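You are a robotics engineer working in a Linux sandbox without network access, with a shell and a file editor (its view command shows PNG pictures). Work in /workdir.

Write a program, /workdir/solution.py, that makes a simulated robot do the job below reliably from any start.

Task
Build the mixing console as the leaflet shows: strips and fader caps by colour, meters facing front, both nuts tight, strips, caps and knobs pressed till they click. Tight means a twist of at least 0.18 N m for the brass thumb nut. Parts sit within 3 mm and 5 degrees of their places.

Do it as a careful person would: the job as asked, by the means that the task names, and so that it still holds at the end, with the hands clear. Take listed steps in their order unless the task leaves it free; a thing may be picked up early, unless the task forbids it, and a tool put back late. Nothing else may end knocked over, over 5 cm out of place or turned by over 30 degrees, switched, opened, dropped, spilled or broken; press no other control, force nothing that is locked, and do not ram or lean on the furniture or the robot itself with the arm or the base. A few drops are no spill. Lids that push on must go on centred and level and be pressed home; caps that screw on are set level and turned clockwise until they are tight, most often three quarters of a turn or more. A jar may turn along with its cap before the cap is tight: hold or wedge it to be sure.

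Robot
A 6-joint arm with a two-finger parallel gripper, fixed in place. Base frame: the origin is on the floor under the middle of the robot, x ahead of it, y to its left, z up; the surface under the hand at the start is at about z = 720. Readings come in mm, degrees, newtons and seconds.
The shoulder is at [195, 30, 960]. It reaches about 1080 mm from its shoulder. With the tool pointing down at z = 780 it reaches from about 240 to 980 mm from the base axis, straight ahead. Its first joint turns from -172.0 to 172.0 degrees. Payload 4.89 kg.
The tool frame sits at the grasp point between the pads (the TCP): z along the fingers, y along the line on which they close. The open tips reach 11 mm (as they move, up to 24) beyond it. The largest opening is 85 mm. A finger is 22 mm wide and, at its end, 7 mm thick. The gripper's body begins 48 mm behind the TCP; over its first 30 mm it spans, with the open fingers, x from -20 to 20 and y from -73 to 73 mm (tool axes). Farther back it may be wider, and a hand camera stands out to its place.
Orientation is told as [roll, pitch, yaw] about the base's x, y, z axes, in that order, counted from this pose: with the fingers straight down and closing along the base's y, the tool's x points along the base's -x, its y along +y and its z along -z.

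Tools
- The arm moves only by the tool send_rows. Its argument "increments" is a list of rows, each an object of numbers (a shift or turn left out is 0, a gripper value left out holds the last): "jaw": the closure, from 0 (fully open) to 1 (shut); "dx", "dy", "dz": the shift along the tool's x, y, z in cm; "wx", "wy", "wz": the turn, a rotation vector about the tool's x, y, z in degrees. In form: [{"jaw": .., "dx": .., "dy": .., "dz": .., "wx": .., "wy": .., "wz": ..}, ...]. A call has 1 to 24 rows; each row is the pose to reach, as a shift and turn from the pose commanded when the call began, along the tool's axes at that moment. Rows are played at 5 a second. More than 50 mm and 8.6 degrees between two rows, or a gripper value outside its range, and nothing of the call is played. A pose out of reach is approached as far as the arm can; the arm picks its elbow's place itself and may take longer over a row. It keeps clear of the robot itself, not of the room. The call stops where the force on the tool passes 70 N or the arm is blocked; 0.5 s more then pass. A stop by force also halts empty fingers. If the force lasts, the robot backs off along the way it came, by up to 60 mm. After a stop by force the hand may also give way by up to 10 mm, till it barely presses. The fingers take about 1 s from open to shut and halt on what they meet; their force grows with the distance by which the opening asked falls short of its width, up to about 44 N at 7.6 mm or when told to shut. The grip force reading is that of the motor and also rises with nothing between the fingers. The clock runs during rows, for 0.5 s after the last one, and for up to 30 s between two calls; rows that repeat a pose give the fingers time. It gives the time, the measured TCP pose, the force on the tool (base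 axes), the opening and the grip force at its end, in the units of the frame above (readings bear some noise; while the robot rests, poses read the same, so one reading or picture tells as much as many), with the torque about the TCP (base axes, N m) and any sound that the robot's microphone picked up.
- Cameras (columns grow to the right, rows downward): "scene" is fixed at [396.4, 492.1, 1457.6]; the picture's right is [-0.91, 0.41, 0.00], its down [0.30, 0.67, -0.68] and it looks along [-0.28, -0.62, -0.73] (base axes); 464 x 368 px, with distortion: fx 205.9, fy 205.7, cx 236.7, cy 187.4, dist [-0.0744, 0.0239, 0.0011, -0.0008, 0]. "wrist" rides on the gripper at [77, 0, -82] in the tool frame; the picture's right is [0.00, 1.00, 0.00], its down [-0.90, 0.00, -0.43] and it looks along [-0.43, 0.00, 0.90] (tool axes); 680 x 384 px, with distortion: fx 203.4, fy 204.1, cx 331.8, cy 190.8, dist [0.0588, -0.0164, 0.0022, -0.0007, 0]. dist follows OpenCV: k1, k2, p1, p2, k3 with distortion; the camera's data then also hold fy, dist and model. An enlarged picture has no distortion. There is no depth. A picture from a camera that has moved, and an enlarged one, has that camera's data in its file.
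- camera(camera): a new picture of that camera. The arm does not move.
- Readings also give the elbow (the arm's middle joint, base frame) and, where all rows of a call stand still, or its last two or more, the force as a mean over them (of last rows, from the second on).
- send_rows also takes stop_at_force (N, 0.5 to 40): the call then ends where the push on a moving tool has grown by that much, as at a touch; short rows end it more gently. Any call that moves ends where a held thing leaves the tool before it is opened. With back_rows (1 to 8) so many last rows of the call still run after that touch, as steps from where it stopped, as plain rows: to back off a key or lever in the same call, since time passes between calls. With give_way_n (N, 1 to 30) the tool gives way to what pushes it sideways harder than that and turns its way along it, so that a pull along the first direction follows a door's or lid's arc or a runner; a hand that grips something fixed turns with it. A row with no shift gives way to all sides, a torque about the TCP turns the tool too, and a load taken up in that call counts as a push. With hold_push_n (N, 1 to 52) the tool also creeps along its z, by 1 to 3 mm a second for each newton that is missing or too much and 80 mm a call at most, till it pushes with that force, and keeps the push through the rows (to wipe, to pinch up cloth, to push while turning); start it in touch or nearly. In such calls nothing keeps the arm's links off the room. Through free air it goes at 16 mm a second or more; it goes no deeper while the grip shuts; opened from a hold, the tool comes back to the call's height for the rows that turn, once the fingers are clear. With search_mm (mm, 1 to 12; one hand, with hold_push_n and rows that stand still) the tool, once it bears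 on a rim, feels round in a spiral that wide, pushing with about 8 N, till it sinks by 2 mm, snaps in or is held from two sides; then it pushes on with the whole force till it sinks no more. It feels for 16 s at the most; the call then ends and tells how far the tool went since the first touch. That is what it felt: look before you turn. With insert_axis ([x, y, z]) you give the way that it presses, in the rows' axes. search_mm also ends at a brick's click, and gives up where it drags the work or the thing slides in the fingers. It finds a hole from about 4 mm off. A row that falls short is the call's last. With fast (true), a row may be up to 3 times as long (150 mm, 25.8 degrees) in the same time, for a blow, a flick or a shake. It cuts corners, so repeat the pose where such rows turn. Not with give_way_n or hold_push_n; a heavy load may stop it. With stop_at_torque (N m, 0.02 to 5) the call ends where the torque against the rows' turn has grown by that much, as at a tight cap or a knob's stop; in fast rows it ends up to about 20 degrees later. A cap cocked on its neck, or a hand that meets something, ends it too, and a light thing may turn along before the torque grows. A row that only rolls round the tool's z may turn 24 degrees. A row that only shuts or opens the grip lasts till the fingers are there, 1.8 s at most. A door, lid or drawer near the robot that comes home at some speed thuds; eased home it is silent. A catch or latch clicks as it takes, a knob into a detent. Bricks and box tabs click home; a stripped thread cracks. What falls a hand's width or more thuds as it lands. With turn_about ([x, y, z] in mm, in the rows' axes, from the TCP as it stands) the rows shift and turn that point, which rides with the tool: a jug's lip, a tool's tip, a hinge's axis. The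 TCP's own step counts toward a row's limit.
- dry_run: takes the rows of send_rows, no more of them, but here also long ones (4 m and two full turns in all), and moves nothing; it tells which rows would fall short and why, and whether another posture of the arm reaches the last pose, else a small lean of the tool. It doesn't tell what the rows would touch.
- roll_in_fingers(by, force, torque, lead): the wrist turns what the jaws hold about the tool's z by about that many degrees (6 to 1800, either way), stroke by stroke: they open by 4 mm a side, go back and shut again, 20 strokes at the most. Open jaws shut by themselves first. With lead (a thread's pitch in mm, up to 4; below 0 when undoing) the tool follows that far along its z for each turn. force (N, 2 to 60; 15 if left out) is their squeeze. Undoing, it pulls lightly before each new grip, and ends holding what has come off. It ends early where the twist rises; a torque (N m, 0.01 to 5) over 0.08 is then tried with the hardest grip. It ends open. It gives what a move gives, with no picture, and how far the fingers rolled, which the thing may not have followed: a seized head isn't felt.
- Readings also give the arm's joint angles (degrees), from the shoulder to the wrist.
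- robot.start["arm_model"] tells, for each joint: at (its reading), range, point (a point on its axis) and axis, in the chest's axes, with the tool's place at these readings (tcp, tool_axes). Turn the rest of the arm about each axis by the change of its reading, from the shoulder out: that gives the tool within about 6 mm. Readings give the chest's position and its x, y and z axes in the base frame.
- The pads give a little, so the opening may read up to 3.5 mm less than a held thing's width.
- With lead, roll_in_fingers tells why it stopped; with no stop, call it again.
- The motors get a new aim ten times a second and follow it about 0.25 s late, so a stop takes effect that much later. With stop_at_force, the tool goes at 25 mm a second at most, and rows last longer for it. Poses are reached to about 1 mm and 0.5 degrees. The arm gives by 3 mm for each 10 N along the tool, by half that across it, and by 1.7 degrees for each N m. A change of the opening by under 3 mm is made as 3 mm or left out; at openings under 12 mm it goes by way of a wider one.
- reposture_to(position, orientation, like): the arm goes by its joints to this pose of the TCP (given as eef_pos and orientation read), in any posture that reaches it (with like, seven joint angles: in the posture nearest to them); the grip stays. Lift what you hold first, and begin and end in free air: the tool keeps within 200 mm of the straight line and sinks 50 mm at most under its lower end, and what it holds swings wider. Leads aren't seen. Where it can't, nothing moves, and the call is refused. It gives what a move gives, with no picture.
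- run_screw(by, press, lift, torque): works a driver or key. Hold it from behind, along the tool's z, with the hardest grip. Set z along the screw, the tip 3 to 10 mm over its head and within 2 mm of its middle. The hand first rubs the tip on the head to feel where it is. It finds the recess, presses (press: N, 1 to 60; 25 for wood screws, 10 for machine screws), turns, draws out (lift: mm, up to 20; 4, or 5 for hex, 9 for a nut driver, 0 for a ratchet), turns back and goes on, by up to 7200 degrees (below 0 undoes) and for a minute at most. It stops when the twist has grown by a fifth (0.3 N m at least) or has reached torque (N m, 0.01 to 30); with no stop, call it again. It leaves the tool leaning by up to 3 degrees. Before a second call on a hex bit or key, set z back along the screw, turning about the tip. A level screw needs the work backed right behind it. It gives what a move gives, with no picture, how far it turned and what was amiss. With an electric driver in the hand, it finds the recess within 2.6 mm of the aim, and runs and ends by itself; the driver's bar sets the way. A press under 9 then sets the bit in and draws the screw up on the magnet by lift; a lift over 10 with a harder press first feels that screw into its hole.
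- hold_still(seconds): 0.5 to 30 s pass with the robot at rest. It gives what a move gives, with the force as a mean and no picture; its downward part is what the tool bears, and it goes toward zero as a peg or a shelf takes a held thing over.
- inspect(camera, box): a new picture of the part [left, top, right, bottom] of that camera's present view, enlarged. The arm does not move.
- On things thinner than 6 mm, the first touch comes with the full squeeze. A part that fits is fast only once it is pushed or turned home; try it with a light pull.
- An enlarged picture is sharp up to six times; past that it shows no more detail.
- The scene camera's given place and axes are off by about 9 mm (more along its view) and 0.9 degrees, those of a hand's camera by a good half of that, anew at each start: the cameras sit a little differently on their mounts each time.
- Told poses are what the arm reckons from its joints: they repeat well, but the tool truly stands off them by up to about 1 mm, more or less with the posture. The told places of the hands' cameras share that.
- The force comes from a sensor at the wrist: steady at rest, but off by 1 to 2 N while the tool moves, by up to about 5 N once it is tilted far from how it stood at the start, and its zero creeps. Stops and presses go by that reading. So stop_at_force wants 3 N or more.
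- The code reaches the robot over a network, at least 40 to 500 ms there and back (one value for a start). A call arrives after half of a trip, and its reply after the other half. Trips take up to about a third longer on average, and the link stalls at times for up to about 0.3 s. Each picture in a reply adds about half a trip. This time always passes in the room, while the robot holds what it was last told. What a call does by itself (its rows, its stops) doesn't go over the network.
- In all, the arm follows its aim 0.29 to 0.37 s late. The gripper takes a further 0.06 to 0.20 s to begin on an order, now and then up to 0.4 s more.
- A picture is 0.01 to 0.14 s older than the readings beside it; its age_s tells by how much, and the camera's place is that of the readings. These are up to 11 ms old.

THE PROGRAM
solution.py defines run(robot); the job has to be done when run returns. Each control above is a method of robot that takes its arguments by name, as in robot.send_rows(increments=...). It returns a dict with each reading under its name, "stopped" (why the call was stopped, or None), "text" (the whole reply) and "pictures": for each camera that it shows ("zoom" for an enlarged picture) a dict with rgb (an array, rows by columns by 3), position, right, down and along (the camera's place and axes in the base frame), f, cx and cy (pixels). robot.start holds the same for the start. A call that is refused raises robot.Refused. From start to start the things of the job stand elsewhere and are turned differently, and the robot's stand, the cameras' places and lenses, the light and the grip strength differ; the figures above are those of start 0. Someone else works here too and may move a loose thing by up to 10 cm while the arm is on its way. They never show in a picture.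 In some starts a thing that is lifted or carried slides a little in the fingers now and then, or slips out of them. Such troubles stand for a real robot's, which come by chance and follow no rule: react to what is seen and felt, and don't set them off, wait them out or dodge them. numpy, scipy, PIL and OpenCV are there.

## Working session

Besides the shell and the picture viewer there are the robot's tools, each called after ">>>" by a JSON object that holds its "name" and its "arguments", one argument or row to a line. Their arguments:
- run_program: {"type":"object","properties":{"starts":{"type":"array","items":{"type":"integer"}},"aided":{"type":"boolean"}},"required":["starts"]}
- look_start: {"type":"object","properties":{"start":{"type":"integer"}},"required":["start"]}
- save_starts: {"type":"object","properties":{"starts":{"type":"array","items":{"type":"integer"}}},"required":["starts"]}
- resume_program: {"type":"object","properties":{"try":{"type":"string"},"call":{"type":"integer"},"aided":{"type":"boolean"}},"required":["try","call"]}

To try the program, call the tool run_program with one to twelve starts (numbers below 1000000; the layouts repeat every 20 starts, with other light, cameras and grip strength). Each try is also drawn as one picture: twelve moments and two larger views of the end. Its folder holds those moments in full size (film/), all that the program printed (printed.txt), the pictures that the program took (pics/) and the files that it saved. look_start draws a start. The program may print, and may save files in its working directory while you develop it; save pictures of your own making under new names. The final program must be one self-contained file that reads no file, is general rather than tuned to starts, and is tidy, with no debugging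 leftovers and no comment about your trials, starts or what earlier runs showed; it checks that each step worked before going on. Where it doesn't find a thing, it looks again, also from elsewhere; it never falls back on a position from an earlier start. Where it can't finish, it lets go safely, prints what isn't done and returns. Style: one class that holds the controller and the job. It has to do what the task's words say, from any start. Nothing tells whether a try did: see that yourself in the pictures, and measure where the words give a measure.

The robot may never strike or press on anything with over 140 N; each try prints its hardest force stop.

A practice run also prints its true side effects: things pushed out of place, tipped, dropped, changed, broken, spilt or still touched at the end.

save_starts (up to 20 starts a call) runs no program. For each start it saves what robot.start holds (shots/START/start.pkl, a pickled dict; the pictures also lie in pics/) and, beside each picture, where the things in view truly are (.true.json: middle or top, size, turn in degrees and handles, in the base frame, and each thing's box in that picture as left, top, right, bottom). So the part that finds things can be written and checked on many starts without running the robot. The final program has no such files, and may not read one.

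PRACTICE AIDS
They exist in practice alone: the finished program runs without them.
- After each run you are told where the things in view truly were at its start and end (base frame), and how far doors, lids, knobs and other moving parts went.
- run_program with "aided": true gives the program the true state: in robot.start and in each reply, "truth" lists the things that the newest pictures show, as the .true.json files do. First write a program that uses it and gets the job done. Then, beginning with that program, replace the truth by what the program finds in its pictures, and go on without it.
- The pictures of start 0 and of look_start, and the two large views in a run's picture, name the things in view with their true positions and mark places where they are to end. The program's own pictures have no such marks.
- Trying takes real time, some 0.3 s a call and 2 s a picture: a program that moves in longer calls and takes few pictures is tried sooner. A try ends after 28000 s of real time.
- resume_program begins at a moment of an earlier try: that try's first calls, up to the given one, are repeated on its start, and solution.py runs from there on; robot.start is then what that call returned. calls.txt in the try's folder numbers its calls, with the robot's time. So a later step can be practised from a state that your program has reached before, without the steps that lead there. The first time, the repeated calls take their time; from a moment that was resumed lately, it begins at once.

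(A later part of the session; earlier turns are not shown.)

>>> {"name": "run_program", "arguments": {
  "starts": [171,172,173,174,175,176,177,178]
}}

```text
start 171: the program ran to its end; ended at 1004 s after 349 calls; force stops 0; side effects: none; picture: runs/059_start171/film.png
truly, at the start (base frame, mm): meter bridge middle [797.0, -508.0, 769.0], turned -90.0 degrees; red channel strip middle [687.0, 65.0, 770.0], turned -90.0 degrees; yellow channel strip middle [699.0, -35.0, 770.0], turned -90.0 degrees; green channel strip middle [687.0, 165.0, 770.0], turned -90.0 degrees; blue channel strip middle [699.0, 15.0, 770.0], turned -90.0 degrees; white main strip middle [687.0, 115.0, 769.0], turned -90.0 degrees; brass thumb nut middle [732.0, -445.0, 755.0], turned -90.0 degrees; brass thumb nut middle [732.0, -515.0, 755.0], turned -90.0 degrees; red fader cap middle [615.0, -505.0, 754.0], turned -102.0 degrees; yellow fader cap middle [615.0, -405.0, 754.0], turned -96.0 degrees; green fader cap middle [615.0, -605.0, 754.0], turned -90.0 degrees; blue fader cap middle [615.0, -455.0, 754.0], turned -84.0 degrees; white fader cap middle [615.0, -555.0, 754.0], turned -78.0 degrees; gain knob middle [675.0, -410.0, 755.0], turned -90.0 degrees; gain knob middle [675.0, -460.0, 755.0], turned -40.0 degrees; gain knob middle [675.0, -510.0, 755.0], turned 10.0 degrees
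truly, at the end (base frame, mm): meter bridge middle [747.0, -221.0, 807.0], turned -90.0 degrees; red channel strip middle [673.0, -128.0, 784.0], turned -90.0 degrees; yellow channel strip middle [673.0, -174.0, 784.0], turned -90.0 degrees; green channel strip middle [673.0, -220.0, 784.0], turned -90.0 degrees; blue channel strip middle [674.0, -266.0, 784.0], turned -90.0 degrees; white main strip middle [674.0, -312.0, 783.0], turned -90.0 degrees; brass thumb nut middle [751.0, -328.0, 799.0], turned -122.0 degrees; brass thumb nut middle [750.0, -112.0, 799.0], turned -119.0 degrees; red fader cap middle [636.0, -128.0, 802.0], turned -90.0 degrees; yellow fader cap middle [636.0, -174.0, 802.0], turned -90.0 degrees; green fader cap middle [636.0, -220.0, 802.0], turned -90.0 degrees; blue fader cap middle [637.0, -266.0, 802.0], turned -90.0 degrees; white fader cap middle [637.0, -312.0, 802.0], turned -90.0 degrees; gain knob middle [707.0, -266.0, 803.0], turned -88.0 degrees; gain knob middle [706.0, -128.0, 803.0], turned -90.0 degrees; gain knob middle [706.0, -174.0, 803.0], turned -90.0 degrees
yellow strip: in place
blue strip: in place
red strip: in place
white strip: in place
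green strip: in place
meter bridge: in place
right nut: in place
left nut: in place
yellow fader cap: in place
blue fader cap: in place
red fader cap: in place
white fader cap: in place
green fader cap: in place
knob of the blue strip: in place
knob of the red strip: in place
knob of the yellow strip: in place
knob of the green strip: in place
the console is built

start 172: the program ran to its end; ended at 932 s after 353 calls; force stops 0; side effects: none; picture: runs/059_start172/film.png
truly, at the start (base frame, mm): meter bridge middle [797.0, -408.0, 769.0], turned -90.0 degrees; red channel strip middle [687.0, 165.0, 770.0], turned -90.0 degrees; yellow channel strip middle [699.0, 65.0, 770.0], turned -90.0 degrees; green channel strip middle [687.0, 265.0, 770.0], turned -90.0 degrees; blue channel strip middle [699.0, 115.0, 770.0], turned -90.0 degrees; white main strip middle [687.0, 215.0, 769.0], turned -90.0 degrees; brass thumb nut middle [732.0, -345.0, 755.0], turned -90.0 degrees; brass thumb nut middle [732.0, -415.0, 755.0], turned -90.0 degrees; red fader cap middle [615.0, -405.0, 754.0], turned -102.0 degrees; yellow fader cap middle [615.0, -305.0, 754.0], turned -96.0 degrees; green fader cap middle [615.0, -505.0, 754.0], turned -90.0 degrees; blue fader cap middle [615.0, -355.0, 754.0], turned -84.0 degrees; white fader cap middle [615.0, -455.0, 754.0], turned -78.0 degrees; gain knob middle [675.0, -310.0, 755.0], turned -90.0 degrees; gain knob middle [675.0, -360.0, 755.0], turned -40.0 degrees; gain knob middle [675.0, -410.0, 755.0], turned 10.0 degrees
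truly, at the end (base frame, mm): meter bridge middle [748.0, -121.0, 807.0], turned -90.0 degrees; red channel strip middle [673.0, -28.0, 784.0], turned -90.0 degrees; yellow channel strip middle [673.0, -74.0, 784.0], turned -90.0 degrees; green channel strip middle [673.0, -120.0, 784.0], turned -90.0 degrees; blue channel strip middle [673.0, -166.0, 784.0], turned -90.0 degrees; white main strip middle [673.0, -212.0, 783.0], turned -90.0 degrees; brass thumb nut middle [750.0, -228.0, 799.0], turned -115.0 degrees; brass thumb nut middle [750.0, -12.0, 799.0], turned -118.0 degrees; red fader cap middle [636.0, -28.0, 802.0], turned -90.0 degrees; yellow fader cap middle [636.0, -74.0, 802.0], turned -90.0 degrees; green fader cap middle [636.0, -120.0, 802.0], turned -90.0 degrees; blue fader cap middle [636.0, -166.0, 802.0], turned -90.0 degrees; white fader cap middle [636.0, -212.0, 802.0], turned -90.0 degrees; gain knob middle [706.0, -166.0, 803.0], turned -90.0 degrees; gain knob middle [706.0, -74.0, 803.0], turned -90.0 degrees; gain knob middle [706.0, -28.0, 803.0], turned -90.0 degrees
yellow strip: in place
blue strip: in place
red strip: in place
white strip: in place
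green strip: in place
meter bridge: in place
right nut: in place
left nut: in place
yellow fader cap: in place
blue fader cap: in place
red fader cap: in place
white fader cap: in place
green fader cap: in place
knob of the blue strip: in place
knob of the yellow strip: in place
knob of the red strip: in place
knob of the green strip: in place
the console is built

start 173: the program ran to its end; ended at 934 s after 359 calls; force stops 0; side effects: none; picture: runs/059_start173/film.png
truly, at the start (base frame, mm): meter bridge middle [597.0, -558.0, 769.0], turned -90.0 degrees; red channel strip middle [487.0, 15.0, 770.0], turned -90.0 degrees; yellow channel strip middle [499.0, -85.0, 770.0], turned -90.0 degrees; green channel strip middle [487.0, 115.0, 770.0], turned -90.0 degrees; blue channel strip middle [499.0, -35.0, 770.0], turned -90.0 degrees; white main strip middle [487.0, 65.0, 769.0], turned -90.0 degrees; brass thumb nut middle [532.0, -495.0, 755.0], turned -90.0 degrees; brass thumb nut middle [532.0, -565.0, 755.0], turned -90.0 degrees; red fader cap middle [415.0, -555.0, 754.0], turned -102.0 degrees; yellow fader cap middle [415.0, -455.0, 754.0], turned -96.0 degrees; green fader cap middle [415.0, -655.0, 754.0], turned -90.0 degrees; blue fader cap middle [415.0, -505.0, 754.0], turned -84.0 degrees; white fader cap middle [415.0, -605.0, 754.0], turned -78.0 degrees; gain knob middle [475.0, -460.0, 755.0], turned -90.0 degrees; gain knob middle [475.0, -510.0, 755.0], turned -40.0 degrees; gain knob middle [475.0, -560.0, 755.0], turned 10.0 degrees
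truly, at the end (base frame, mm): meter bridge middle [547.0, -269.0, 807.0], turned -90.0 degrees; red channel strip middle [472.0, -177.0, 784.0], turned -90.0 degrees; yellow channel strip middle [472.0, -223.0, 784.0], turned -90.0 degrees; green channel strip middle [473.0, -269.0, 784.0], turned -90.0 degrees; blue channel strip middle [473.0, -315.0, 784.0], turned -90.0 degrees; white main strip middle [473.0, -361.0, 783.0], turned -90.0 degrees; brass thumb nut middle [550.0, -377.0, 799.0], turned -118.0 degrees; brass thumb nut middle [549.0, -161.0, 799.0], turned -120.0 degrees; red fader cap middle [435.0, -178.0, 802.0], turned -90.0 degrees; yellow fader cap middle [435.0, -224.0, 802.0], turned -89.0 degrees; green fader cap middle [436.0, -270.0, 802.0], turned -90.0 degrees; blue fader cap middle [436.0, -315.0, 802.0], turned -90.0 degrees; white fader cap middle [436.0, -362.0, 802.0], turned -90.0 degrees; gain knob middle [506.0, -315.0, 803.0], turned -90.0 degrees; gain knob middle [505.0, -223.0, 803.0], turned -89.0 degrees; gain knob middle [505.0, -177.0, 803.0], turned -89.0 degrees
yellow strip: in place
blue strip: in place
red strip: in place
white strip: in place
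green strip: in place
meter bridge: in place
right nut: in place
left nut: in place
yellow fader cap: in place
blue fader cap: in place
red fader cap: in place
white fader cap: in place
green fader cap: in place
knob of the blue strip: in place
knob of the yellow strip: in place
knob of the red strip: in place
knob of the green strip: in place
the console is built

start 174: the program ran to its end; ended at 873 s after 349 calls; force stops 0; side effects: none; picture: runs/059_start174/film.png
truly, at the start (base frame, mm): meter bridge middle [797.0, -458.0, 769.0], turned -90.0 degrees; red channel strip middle [687.0, 115.0, 770.0], turned -90.0 degrees; yellow channel strip middle [699.0, 15.0, 770.0], turned -90.0 degrees; green channel strip middle [687.0, 215.0, 770.0], turned -90.0 degrees; blue channel strip middle [699.0, 65.0, 770.0], turned -90.0 degrees; white main strip middle [687.0, 165.0, 769.0], turned -90.0 degrees; brass thumb nut middle [732.0, -395.0, 755.0], turned -90.0 degrees; brass thumb nut middle [732.0, -465.0, 755.0], turned -90.0 degrees; red fader cap middle [615.0, -455.0, 754.0], turned -102.0 degrees; yellow fader cap middle [615.0, -355.0, 754.0], turned -96.0 degrees; green fader cap middle [615.0, -555.0, 754.0], turned -90.0 degrees; blue fader cap middle [615.0, -405.0, 754.0], turned -84.0 degrees; white fader cap middle [615.0, -505.0, 754.0], turned -78.0 degrees; gain knob middle [675.0, -360.0, 755.0], turned -90.0 degrees; gain knob middle [675.0, -410.0, 755.0], turned -40.0 degrees; gain knob middle [675.0, -460.0, 755.0], turned 10.0 degrees
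truly, at the end (base frame, mm): meter bridge middle [748.0, -170.0, 807.0], turned -90.0 degrees; red channel strip middle [673.0, -78.0, 784.0], turned -90.0 degrees; yellow channel strip middle [673.0, -124.0, 784.0], turned -90.0 degrees; green channel strip middle [673.0, -170.0, 784.0], turned -90.0 degrees; blue channel strip middle [673.0, -216.0, 784.0], turned -90.0 degrees; white main strip middle [673.0, -262.0, 783.0], turned -90.0 degrees; brass thumb nut middle [750.0, -278.0, 799.0], turned -115.0 degrees; brass thumb nut middle [750.0, -62.0, 799.0], turned -115.0 degrees; red fader cap middle [636.0, -78.0, 802.0], turned -90.0 degrees; yellow fader cap middle [636.0, -124.0, 802.0], turned -90.0 degrees; green fader cap middle [636.0, -170.0, 802.0], turned -90.0 degrees; blue fader cap middle [636.0, -216.0, 802.0], turned -90.0 degrees; white fader cap middle [636.0, -262.0, 802.0], turned -90.0 degrees; gain knob middle [706.0, -216.0, 803.0], turned -90.0 degrees; gain knob middle [706.0, -124.0, 803.0], turned -90.0 degrees; gain knob middle [706.0, -78.0, 803.0], turned -89.0 degrees
yellow strip: in place
blue strip: in place
red strip: in place
white strip: in place
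green strip: in place
meter bridge: in place
right nut: in place
left nut: in place
yellow fader cap: in place
blue fader cap: in place
red fader cap: in place
white fader cap: in place
green fader cap: in place
knob of the blue strip: in place
knob of the yellow strip: in place
knob of the red strip: in place
knob of the green strip: in place
the console is built

start 175: the program ran to its end; ended at 1032 s after 357 calls; force stops 0; side effects: none; picture: runs/059_start175/film.png
truly, at the start (base frame, mm): meter bridge middle [697.0, -558.0, 769.0], turned -90.0 degrees; red channel strip middle [587.0, 15.0, 770.0], turned -90.0 degrees; yellow channel strip middle [599.0, -85.0, 770.0], turned -90.0 degrees; green channel strip middle [587.0, 115.0, 770.0], turned -90.0 degrees; blue channel strip middle [599.0, -35.0, 770.0], turned -90.0 degrees; white main strip middle [587.0, 65.0, 769.0], turned -90.0 degrees; brass thumb nut middle [632.0, -495.0, 755.0], turned -90.0 degrees; brass thumb nut middle [632.0, -565.0, 755.0], turned -90.0 degrees; red fader cap middle [515.0, -555.0, 754.0], turned -102.0 degrees; yellow fader cap middle [515.0, -455.0, 754.0], turned -96.0 degrees; green fader cap middle [515.0, -655.0, 754.0], turned -90.0 degrees; blue fader cap middle [515.0, -505.0, 754.0], turned -84.0 degrees; white fader cap middle [515.0, -605.0, 754.0], turned -78.0 degrees; gain knob middle [575.0, -460.0, 755.0], turned -90.0 degrees; gain knob middle [575.0, -510.0, 755.0], turned -40.0 degrees; gain knob middle [575.0, -560.0, 755.0], turned 10.0 degrees
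truly, at the end (base frame, mm): meter bridge middle [648.0, -271.0, 807.0], turned -89.0 degrees; red channel strip middle [573.0, -178.0, 784.0], turned -90.0 degrees; yellow channel strip middle [574.0, -225.0, 784.0], turned -90.0 degrees; green channel strip middle [574.0, -270.0, 784.0], turned -90.0 degrees; blue channel strip middle [574.0, -316.0, 784.0], turned -90.0 degrees; white main strip middle [574.0, -362.0, 783.0], turned -90.0 degrees; brass thumb nut middle [651.0, -378.0, 799.0], turned -111.0 degrees; brass thumb nut middle [650.0, -162.0, 799.0], turned -116.0 degrees; red fader cap middle [536.0, -179.0, 802.0], turned -90.0 degrees; yellow fader cap middle [537.0, -225.0, 802.0], turned -90.0 degrees; green fader cap middle [537.0, -271.0, 802.0], turned -89.0 degrees; blue fader cap middle [537.0, -317.0, 802.0], turned -90.0 degrees; white fader cap middle [537.0, -363.0, 802.0], turned -90.0 degrees; gain knob middle [607.0, -316.0, 803.0], turned -89.0 degrees; gain knob middle [607.0, -224.0, 803.0], turned -91.0 degrees; gain knob middle [606.0, -178.0, 803.0], turned -90.0 degrees
yellow strip: in place
blue strip: in place
red strip: in place
white strip: in place
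green strip: in place
meter bridge: in place
right nut: in place
left nut: in place
yellow fader cap: in place
blue fader cap: in place
red fader cap: in place
white fader cap: in place
green fader cap: in place
knob of the blue strip: in place
knob of the yellow strip: in place
knob of the red strip: in place
knob of the green strip: in place
the console is built

start 176: the program ran to its end; ended at 1160 s after 421 calls; force stops 0; side effects: none; picture: runs/059_start176/film.png
truly, at the start (base frame, mm): meter bridge middle [747.0, -508.0, 769.0], turned -90.0 degrees; red channel strip middle [637.0, 65.0, 770.0], turned -90.0 degrees; yellow channel strip middle [649.0, -35.0, 770.0], turned -90.0 degrees; green channel strip middle [637.0, 165.0, 770.0], turned -90.0 degrees; blue channel strip middle [649.0, 15.0, 770.0], turned -90.0 degrees; white main strip middle [637.0, 115.0, 769.0], turned -90.0 degrees; brass thumb nut middle [682.0, -445.0, 755.0], turned -90.0 degrees; brass thumb nut middle [682.0, -515.0, 755.0], turned -90.0 degrees; red fader cap middle [565.0, -505.0, 754.0], turned -102.0 degrees; yellow fader cap middle [565.0, -405.0, 754.0], turned -96.0 degrees; green fader cap middle [565.0, -605.0, 754.0], turned -90.0 degrees; blue fader cap middle [565.0, -455.0, 754.0], turned -84.0 degrees; white fader cap middle [565.0, -555.0, 754.0], turned -78.0 degrees; gain knob middle [625.0, -410.0, 755.0], turned -90.0 degrees; gain knob middle [625.0, -460.0, 755.0], turned -40.0 degrees; gain knob middle [625.0, -510.0, 755.0], turned 10.0 degrees
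truly, at the end (base frame, mm): meter bridge middle [698.0, -219.0, 807.0], turned -90.0 degrees; red channel strip middle [623.0, -127.0, 784.0], turned -90.0 degrees; yellow channel strip middle [623.0, -173.0, 784.0], turned -90.0 degrees; green channel strip middle [624.0, -219.0, 784.0], turned -90.0 degrees; blue channel strip middle [624.0, -265.0, 784.0], turned -90.0 degrees; white main strip middle [624.0, -311.0, 783.0], turned -90.0 degrees; brass thumb nut middle [700.0, -111.0, 799.0], turned -116.0 degrees; brass thumb nut middle [701.0, -327.0, 799.0], turned -118.0 degrees; red fader cap middle [586.0, -128.0, 802.0], turned -90.0 degrees; yellow fader cap middle [586.0, -174.0, 802.0], turned -90.0 degrees; green fader cap middle [587.0, -220.0, 802.0], turned -90.0 degrees; blue fader cap middle [587.0, -266.0, 802.0], turned -90.0 degrees; white fader cap middle [587.0, -312.0, 802.0], turned -90.0 degrees; gain knob middle [657.0, -265.0, 803.0], turned -89.0 degrees; gain knob middle [656.0, -173.0, 803.0], turned -90.0 degrees; gain knob middle [656.0, -127.0, 803.0], turned -89.0 degrees
yellow strip: in place
blue strip: in place
red strip: in place
white strip: in place
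green strip: it slipped out of the fingers
green strip: in place
meter bridge: in place
left nut: in place
right nut: in place
yellow fader cap: in place
blue fader cap: in place
red fader cap: in place
white fader cap: in place
green fader cap: in place
knob of the blue strip: in place
knob of the yellow strip: in place
knob of the red strip: in place
knob of the green strip: in place
the console is built

start 177: the program ran to its end; ended at 1658 s after 607 calls; force stops 0; side effects: none; picture: runs/059_start177/film.png
truly, at the start (base frame, mm): meter bridge middle [747.0, -458.0, 769.0], turned -90.0 degrees; red channel strip middle [637.0, 115.0, 770.0], turned -90.0 degrees; yellow channel strip middle [649.0, 15.0, 770.0], turned -90.0 degrees; green channel strip middle [637.0, 215.0, 770.0], turned -90.0 degrees; blue channel strip middle [649.0, 65.0, 770.0], turned -90.0 degrees; white main strip middle [637.0, 165.0, 769.0], turned -90.0 degrees; brass thumb nut middle [682.0, -395.0, 755.0], turned -90.0 degrees; brass thumb nut middle [682.0, -465.0, 755.0], turned -90.0 degrees; red fader cap middle [565.0, -455.0, 754.0], turned -102.0 degrees; yellow fader cap middle [565.0, -355.0, 754.0], turned -96.0 degrees; green fader cap middle [565.0, -555.0, 754.0], turned -90.0 degrees; blue fader cap middle [565.0, -405.0, 754.0], turned -84.0 degrees; white fader cap middle [565.0, -505.0, 754.0], turned -78.0 degrees; gain knob middle [625.0, -360.0, 755.0], turned -90.0 degrees; gain knob middle [625.0, -410.0, 755.0], turned -40.0 degrees; gain knob middle [625.0, -460.0, 755.0], turned 10.0 degrees
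truly, at the end (base frame, mm): meter bridge middle [698.0, -169.0, 807.0], turned -90.0 degrees; red channel strip middle [623.0, -78.0, 784.0], turned -90.0 degrees; yellow channel strip middle [623.0, -124.0, 784.0], turned -90.0 degrees; green channel strip middle [623.0, -170.0, 784.0], turned -90.0 degrees; blue channel strip middle [623.0, -216.0, 784.0], turned -90.0 degrees; white main strip middle [624.0, -262.0, 783.0], turned -90.0 degrees; brass thumb nut middle [701.0, -278.0, 799.0], turned -119.0 degrees; brass thumb nut middle [700.0, -62.0, 799.0], turned -106.0 degrees; red fader cap middle [586.0, -78.0, 802.0], turned -90.0 degrees; yellow fader cap middle [586.0, -124.0, 802.0], turned -90.0 degrees; green fader cap middle [586.0, -170.0, 802.0], turned -90.0 degrees; blue fader cap middle [586.0, -216.0, 802.0], turned -90.0 degrees; white fader cap middle [587.0, -262.0, 802.0], turned -90.0 degrees; gain knob middle [656.0, -216.0, 803.0], turned -90.0 degrees; gain knob middle [656.0, -170.0, 803.0], turned -89.0 degrees; gain knob middle [656.0, -78.0, 803.0], turned -89.0 degrees
yellow strip: in place
blue strip: in place
red strip: in place
white strip: in place
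green strip: in place
meter bridge: it slipped out of the fingers
meter bridge: in place
right nut: in place
left nut: it slipped out of the fingers
left nut: in place
yellow fader cap: in place
blue fader cap: in place
red fader cap: in place
white fader cap: in place
green fader cap: in place
knob of the blue strip: in place
knob of the green strip: in place
knob of the red strip: in place
knob of the yellow strip: it slipped out of the fingers
knob of the yellow strip: in place
the console is built

start 178: the program ran to its end; ended at 955 s after 347 calls; force stops 0; side effects: none; picture: runs/059_start178/film.png
truly, at the start (base frame, mm): meter bridge middle [797.0, -508.0, 769.0], turned -90.0 degrees; red channel strip middle [687.0, 65.0, 770.0], turned -90.0 degrees; yellow channel strip middle [699.0, -35.0, 770.0], turned -90.0 degrees; green channel strip middle [687.0, 165.0, 770.0], turned -90.0 degrees; blue channel strip middle [699.0, 15.0, 770.0], turned -90.0 degrees; white main strip middle [687.0, 115.0, 769.0], turned -90.0 degrees; brass thumb nut middle [732.0, -445.0, 755.0], turned -90.0 degrees; brass thumb nut middle [732.0, -515.0, 755.0], turned -90.0 degrees; red fader cap middle [615.0, -505.0, 754.0], turned -102.0 degrees; yellow fader cap middle [615.0, -405.0, 754.0], turned -96.0 degrees; green fader cap middle [615.0, -605.0, 754.0], turned -90.0 degrees; blue fader cap middle [615.0, -455.0, 754.0], turned -84.0 degrees; white fader cap middle [615.0, -555.0, 754.0], turned -78.0 degrees; gain knob middle [675.0, -410.0, 755.0], turned -90.0 degrees; gain knob middle [675.0, -460.0, 755.0], turned -40.0 degrees; gain knob middle [675.0, -510.0, 755.0], turned 10.0 degrees
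truly, at the end (base frame, mm): meter bridge middle [748.0, -219.0, 807.0], turned -90.0 degrees; red channel strip middle [673.0, -128.0, 784.0], turned -90.0 degrees; yellow channel strip middle [673.0, -174.0, 784.0], turned -90.0 degrees; green channel strip middle [673.0, -220.0, 784.0], turned -90.0 degrees; blue channel strip middle [674.0, -266.0, 784.0], turned -90.0 degrees; white main strip middle [674.0, -312.0, 783.0], turned -90.0 degrees; brass thumb nut middle [750.0, -111.0, 799.0], turned -121.0 degrees; brass thumb nut middle [751.0, -327.0, 799.0], turned -122.0 degrees; red fader cap middle [636.0, -128.0, 802.0], turned -90.0 degrees; yellow fader cap middle [636.0, -174.0, 802.0], turned -90.0 degrees; green fader cap middle [636.0, -220.0, 802.0], turned -90.0 degrees; blue fader cap middle [637.0, -266.0, 802.0], turned -90.0 degrees; white fader cap middle [637.0, -312.0, 802.0], turned -90.0 degrees; gain knob middle [706.0, -220.0, 803.0], turned -89.0 degrees; gain knob middle [706.0, -128.0, 803.0], turned -89.0 degrees; gain knob middle [706.0, -174.0, 803.0], turned -90.0 degrees
yellow strip: in place
blue strip: in place
red strip: in place
white strip: in place
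green strip: in place
meter bridge: in place
left nut: in place
right nut: in place
yellow fader cap: in place
blue fader cap: in place
red fader cap: in place
white fader cap: in place
green fader cap: in place
knob of the green strip: in place
knob of the red strip: in place
knob of the yellow strip: in place
knob of the blue strip: in place
the console is built
```

```bash
cd /workdir && cmp solution.py dev/solution_run057.py && echo same && cat dev/last.py && python3 dev/last.py 059 && ls -la /tmp/a.png && ls
```

```text
same
# montage of the last zoom picture of runs, cropped to the console's back half
import sys,cv2,glob,numpy as np
ims=[]
for d in sorted(sum((glob.glob(f'/workdir/runs/{a}*') for a in sys.argv[1:]),[])):
    im=cv2.imread(sorted(glob.glob(d+'/pics/*_zoom.png'))[-1])
    im=cv2.resize(im[:, 90:590],None,fx=1.0,fy=1.0); cv2.putText(im,d[-8:],(5,18),0,.6,(0,0,255),2); ims.append(im)
while len(ims)%3: ims.append(0*ims[0])
cv2.imwrite('/tmp/a.png',np.vstack([np.hstack(ims[i:i+3]) for i in range(0,len(ims),3)]))
-rw-r--r-- 1 agent agent 2560189 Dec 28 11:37 /tmp/a.png
__pycache__
dev
pics
runs
shots
solution.py
start0
```

View /tmp/a.png

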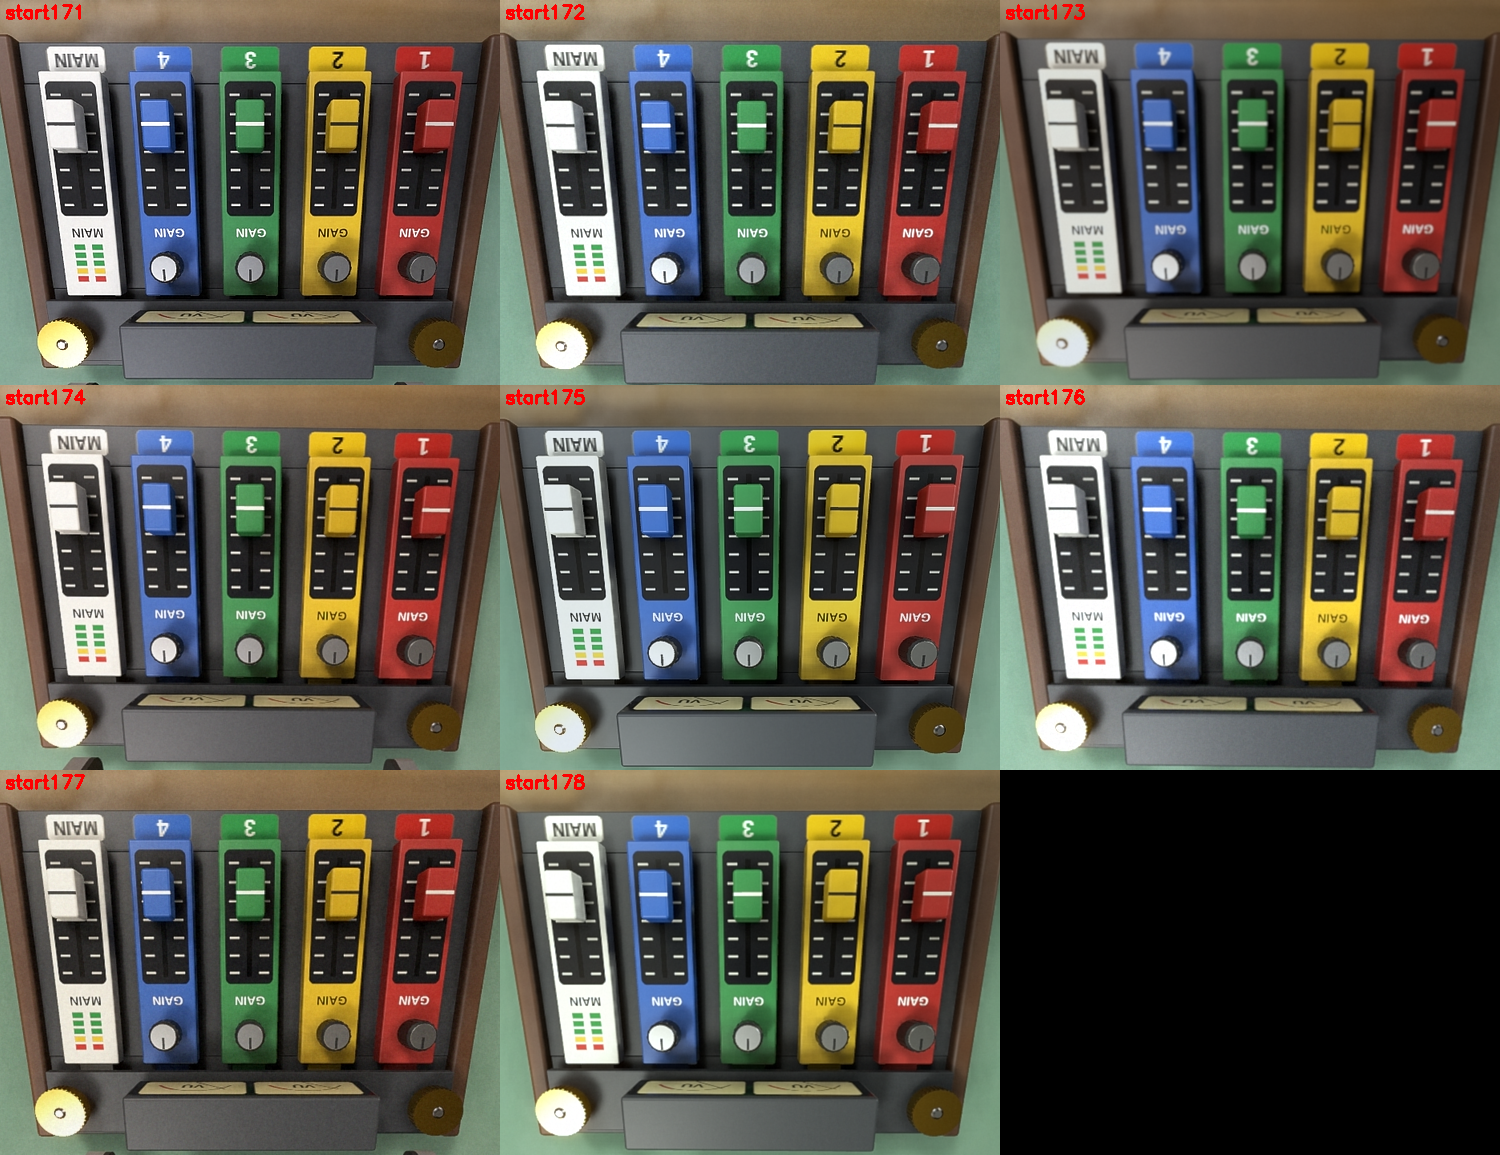

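```bash
cd /workdir && python3 -m py_compile solution.py && echo compiled; grep -nE "open\(|pickle|truth|imread|imwrite|np\.load|np\.save|json" solution.py; echo ---; grep -nEi "#.*(start [0-9]|trial|run [0-9]|earlier run|debug|todo)" solution.py; echo ---; grep -n "^class \|^def " solution.py; sed -n 1,40p solution.py; ls runs | tail -22
```

```text
compiled
---
---
43:def shift(x=0.0, y=0.0, z=0.0):
49:def turn(x=0.0, y=0.0, z=0.0):
55:def step(six):
60:def six_of(pose):
64:def inv(pose):
68:def put(pose, points):
72:def unit(vectors):
76:def wrap(angle):
80:def heading(pose):
85:def angle_of(cosine):
89:def lean(pose):
94:def apart(one, other):
100:def at_height(pose, z):
104:def lattice(*ticks):
108:def turns_of(order, *ticks):
118:def rectangle(x, y, long, wide):
122:def circle(x, y, diameter, sides=24):
127:def edge(a, b, face, other, pitch, weight, bright=(0, 0, 0), outline=False, trim=0.0):
135:def sides_of(outline, z):
141:def model(edges=(), solids=(), paint=(), skin=()):
146:def outside(planes, points):
151:def prism(outline, low, high, pitch=3.0, weight=0.0, bevel=0.0, painted=False):
172:def decal(outline, z, pitch=3.0, weight=1.0, bright=0, trim=0.0):
178:def spots(xs, ys, z, face=Z):
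182:def solids_at(pose, shape):
187:def placed(pose, shape):
196:def joined(*shapes):
201:def corners_of(shape, pose=np.eye(4)):
205:def middle_of(shape):
212:def frame_model():
226:def strip_model(shaft):
236:def dial_model():
243:def bridge_model():
249:def nut_model():
255:def cap_model():
260:def knob_model():
267:def tip_depth(gap):
273:def hand_model(gap):
286:def bench_model():
292:def keep_out_model():
301:def terrain(solids, margin):
314:def heights_at(ground, points):
319:def headroom(ground, points):
324:def room_for(points, grounds):
329:def sunk(points, solids):
334:def core_of(shape):
342:def camera_pose(picture):
349:def view_of(picture, mount_error, screens=()):
358:def project(view, points, pose=None):
374:def in_picture(view, pixels, margin=3):
378:def sample(image, pixels):
383:def blurred(view, blur):
390:def hidden(eye, points, solids):
405:def facing(eye, shape):
415:def showing(view, shape, pose, screens=()):
422:def share_shown(view, shape, pose, screens=()):
427:def paint_of(view, shape, pose, screens=()):
437:def colour_of(samples, white):
454:def match(view, edges, pose, reach):
482:def misses(found, pose, camera=None):
487:def agreement(*founds):
493:def softened(errors, founds, scale):
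500:def fit(views, shape, pose, freedom, screens=(), reaches=(2.5, 1.5, 1.0, 0.7), pivot=None):
527:def edge_field(view, centre, half, height, grain):
539:def likely_poses(view, shape, floor, centre, half, period, count):
571:def directions(spacing):
578:def scored_poses(views, shape, turns, places, screens):
620:def tumbled_poses(views, shape, turns, places, screens):
637:def all_round(shape):
649:def resting_places(shape, point, half, solids):
659:def lying(views, part, point, half, solids, white):
707:def pointer_of(view, pose):
719:def calibrate(views, shape, poses):
740:def grips(width, tips, yaws, offsets=(0,), cost=0.0, middle=0.0):
747:def pinch(width, middle, rotation, long, tall, cost=0.0):
753:def kit():
794:def righting_grips(part):
833:def fits_round(shape, grip):
839:def steps_of(labels):
859:class ConsoleBuilder:
1665:def run(robot):
"""Builds the mixing console: strips, meter bridge, nuts, fader caps and knobs, in the leaflet's order.

Every thing is found by matching a model of its edges to pictures of the hand camera. A part is looked at just
before it is gripped, again in the fingers together with its place, and once more when it has been let go.
Lengths are in mm, angles in degrees. A thing's axes are x to its back, y to its left and z up, from its foot.
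"""
from functools import lru_cache
from itertools import islice, product
from types import SimpleNamespace as Record

import cv2
import numpy as np
from scipy import fft
from scipy.ndimage import maximum_filter1d
from scipy.optimize import least_squares
from scipy.spatial.distance import cdist
from scipy.spatial.transform import Rotation

X, Y, Z = np.eye(3)
DOWN = np.diag([-1.0, 1.0, -1.0, 1.0])      # the tool's axes with the fingers straight down
TABLE = 720.0
BOARD = 28.0                                # thickness of the board that the kit lies on
SLANT = 56.0                                # how far the hand may lean near the table
HUES = {'red': 2, 'yellow': 46, 'green': 130, 'blue': 218}
COLOURS = (*HUES, 'white')

# Places on the console frame.
DECK = 34.0
LABEL_X = -81.6
BAYS = [(-15.0, 92.0 - 46.0 * i, 14.4) for i in range(5)]
BRIDGE_SEAT = (66.6, 0.0, 38.2)
STUDS = [(69.6, 108.0, 43.4), (69.6, -108.0, 43.4)]
THREAD = 7.0                                # length of the thread that a nut runs down, at 1 mm a turn
TIGHT = 0.18                                # the twist from which a nut is tight, in N m
# Places on a strip.
BLADE = (-30.0, 0.0, 32.6)
SHAFT = (40.0, 0.0, 32.6)
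SEAT_OFFSET = np.array([0.4, 0.0, 0.0])     # from the blade and the shaft to the middles of the cap and the knob


056_start135
056_start139
057_start159
057_start160
057_start161
057_start162
057_start163
057_start164
058_start165
058_start166
058_start167
058_start168
058_start169
058_start170
059_start171
059_start172
059_start173
059_start174
059_start175
059_start176
059_start177
059_start178
```

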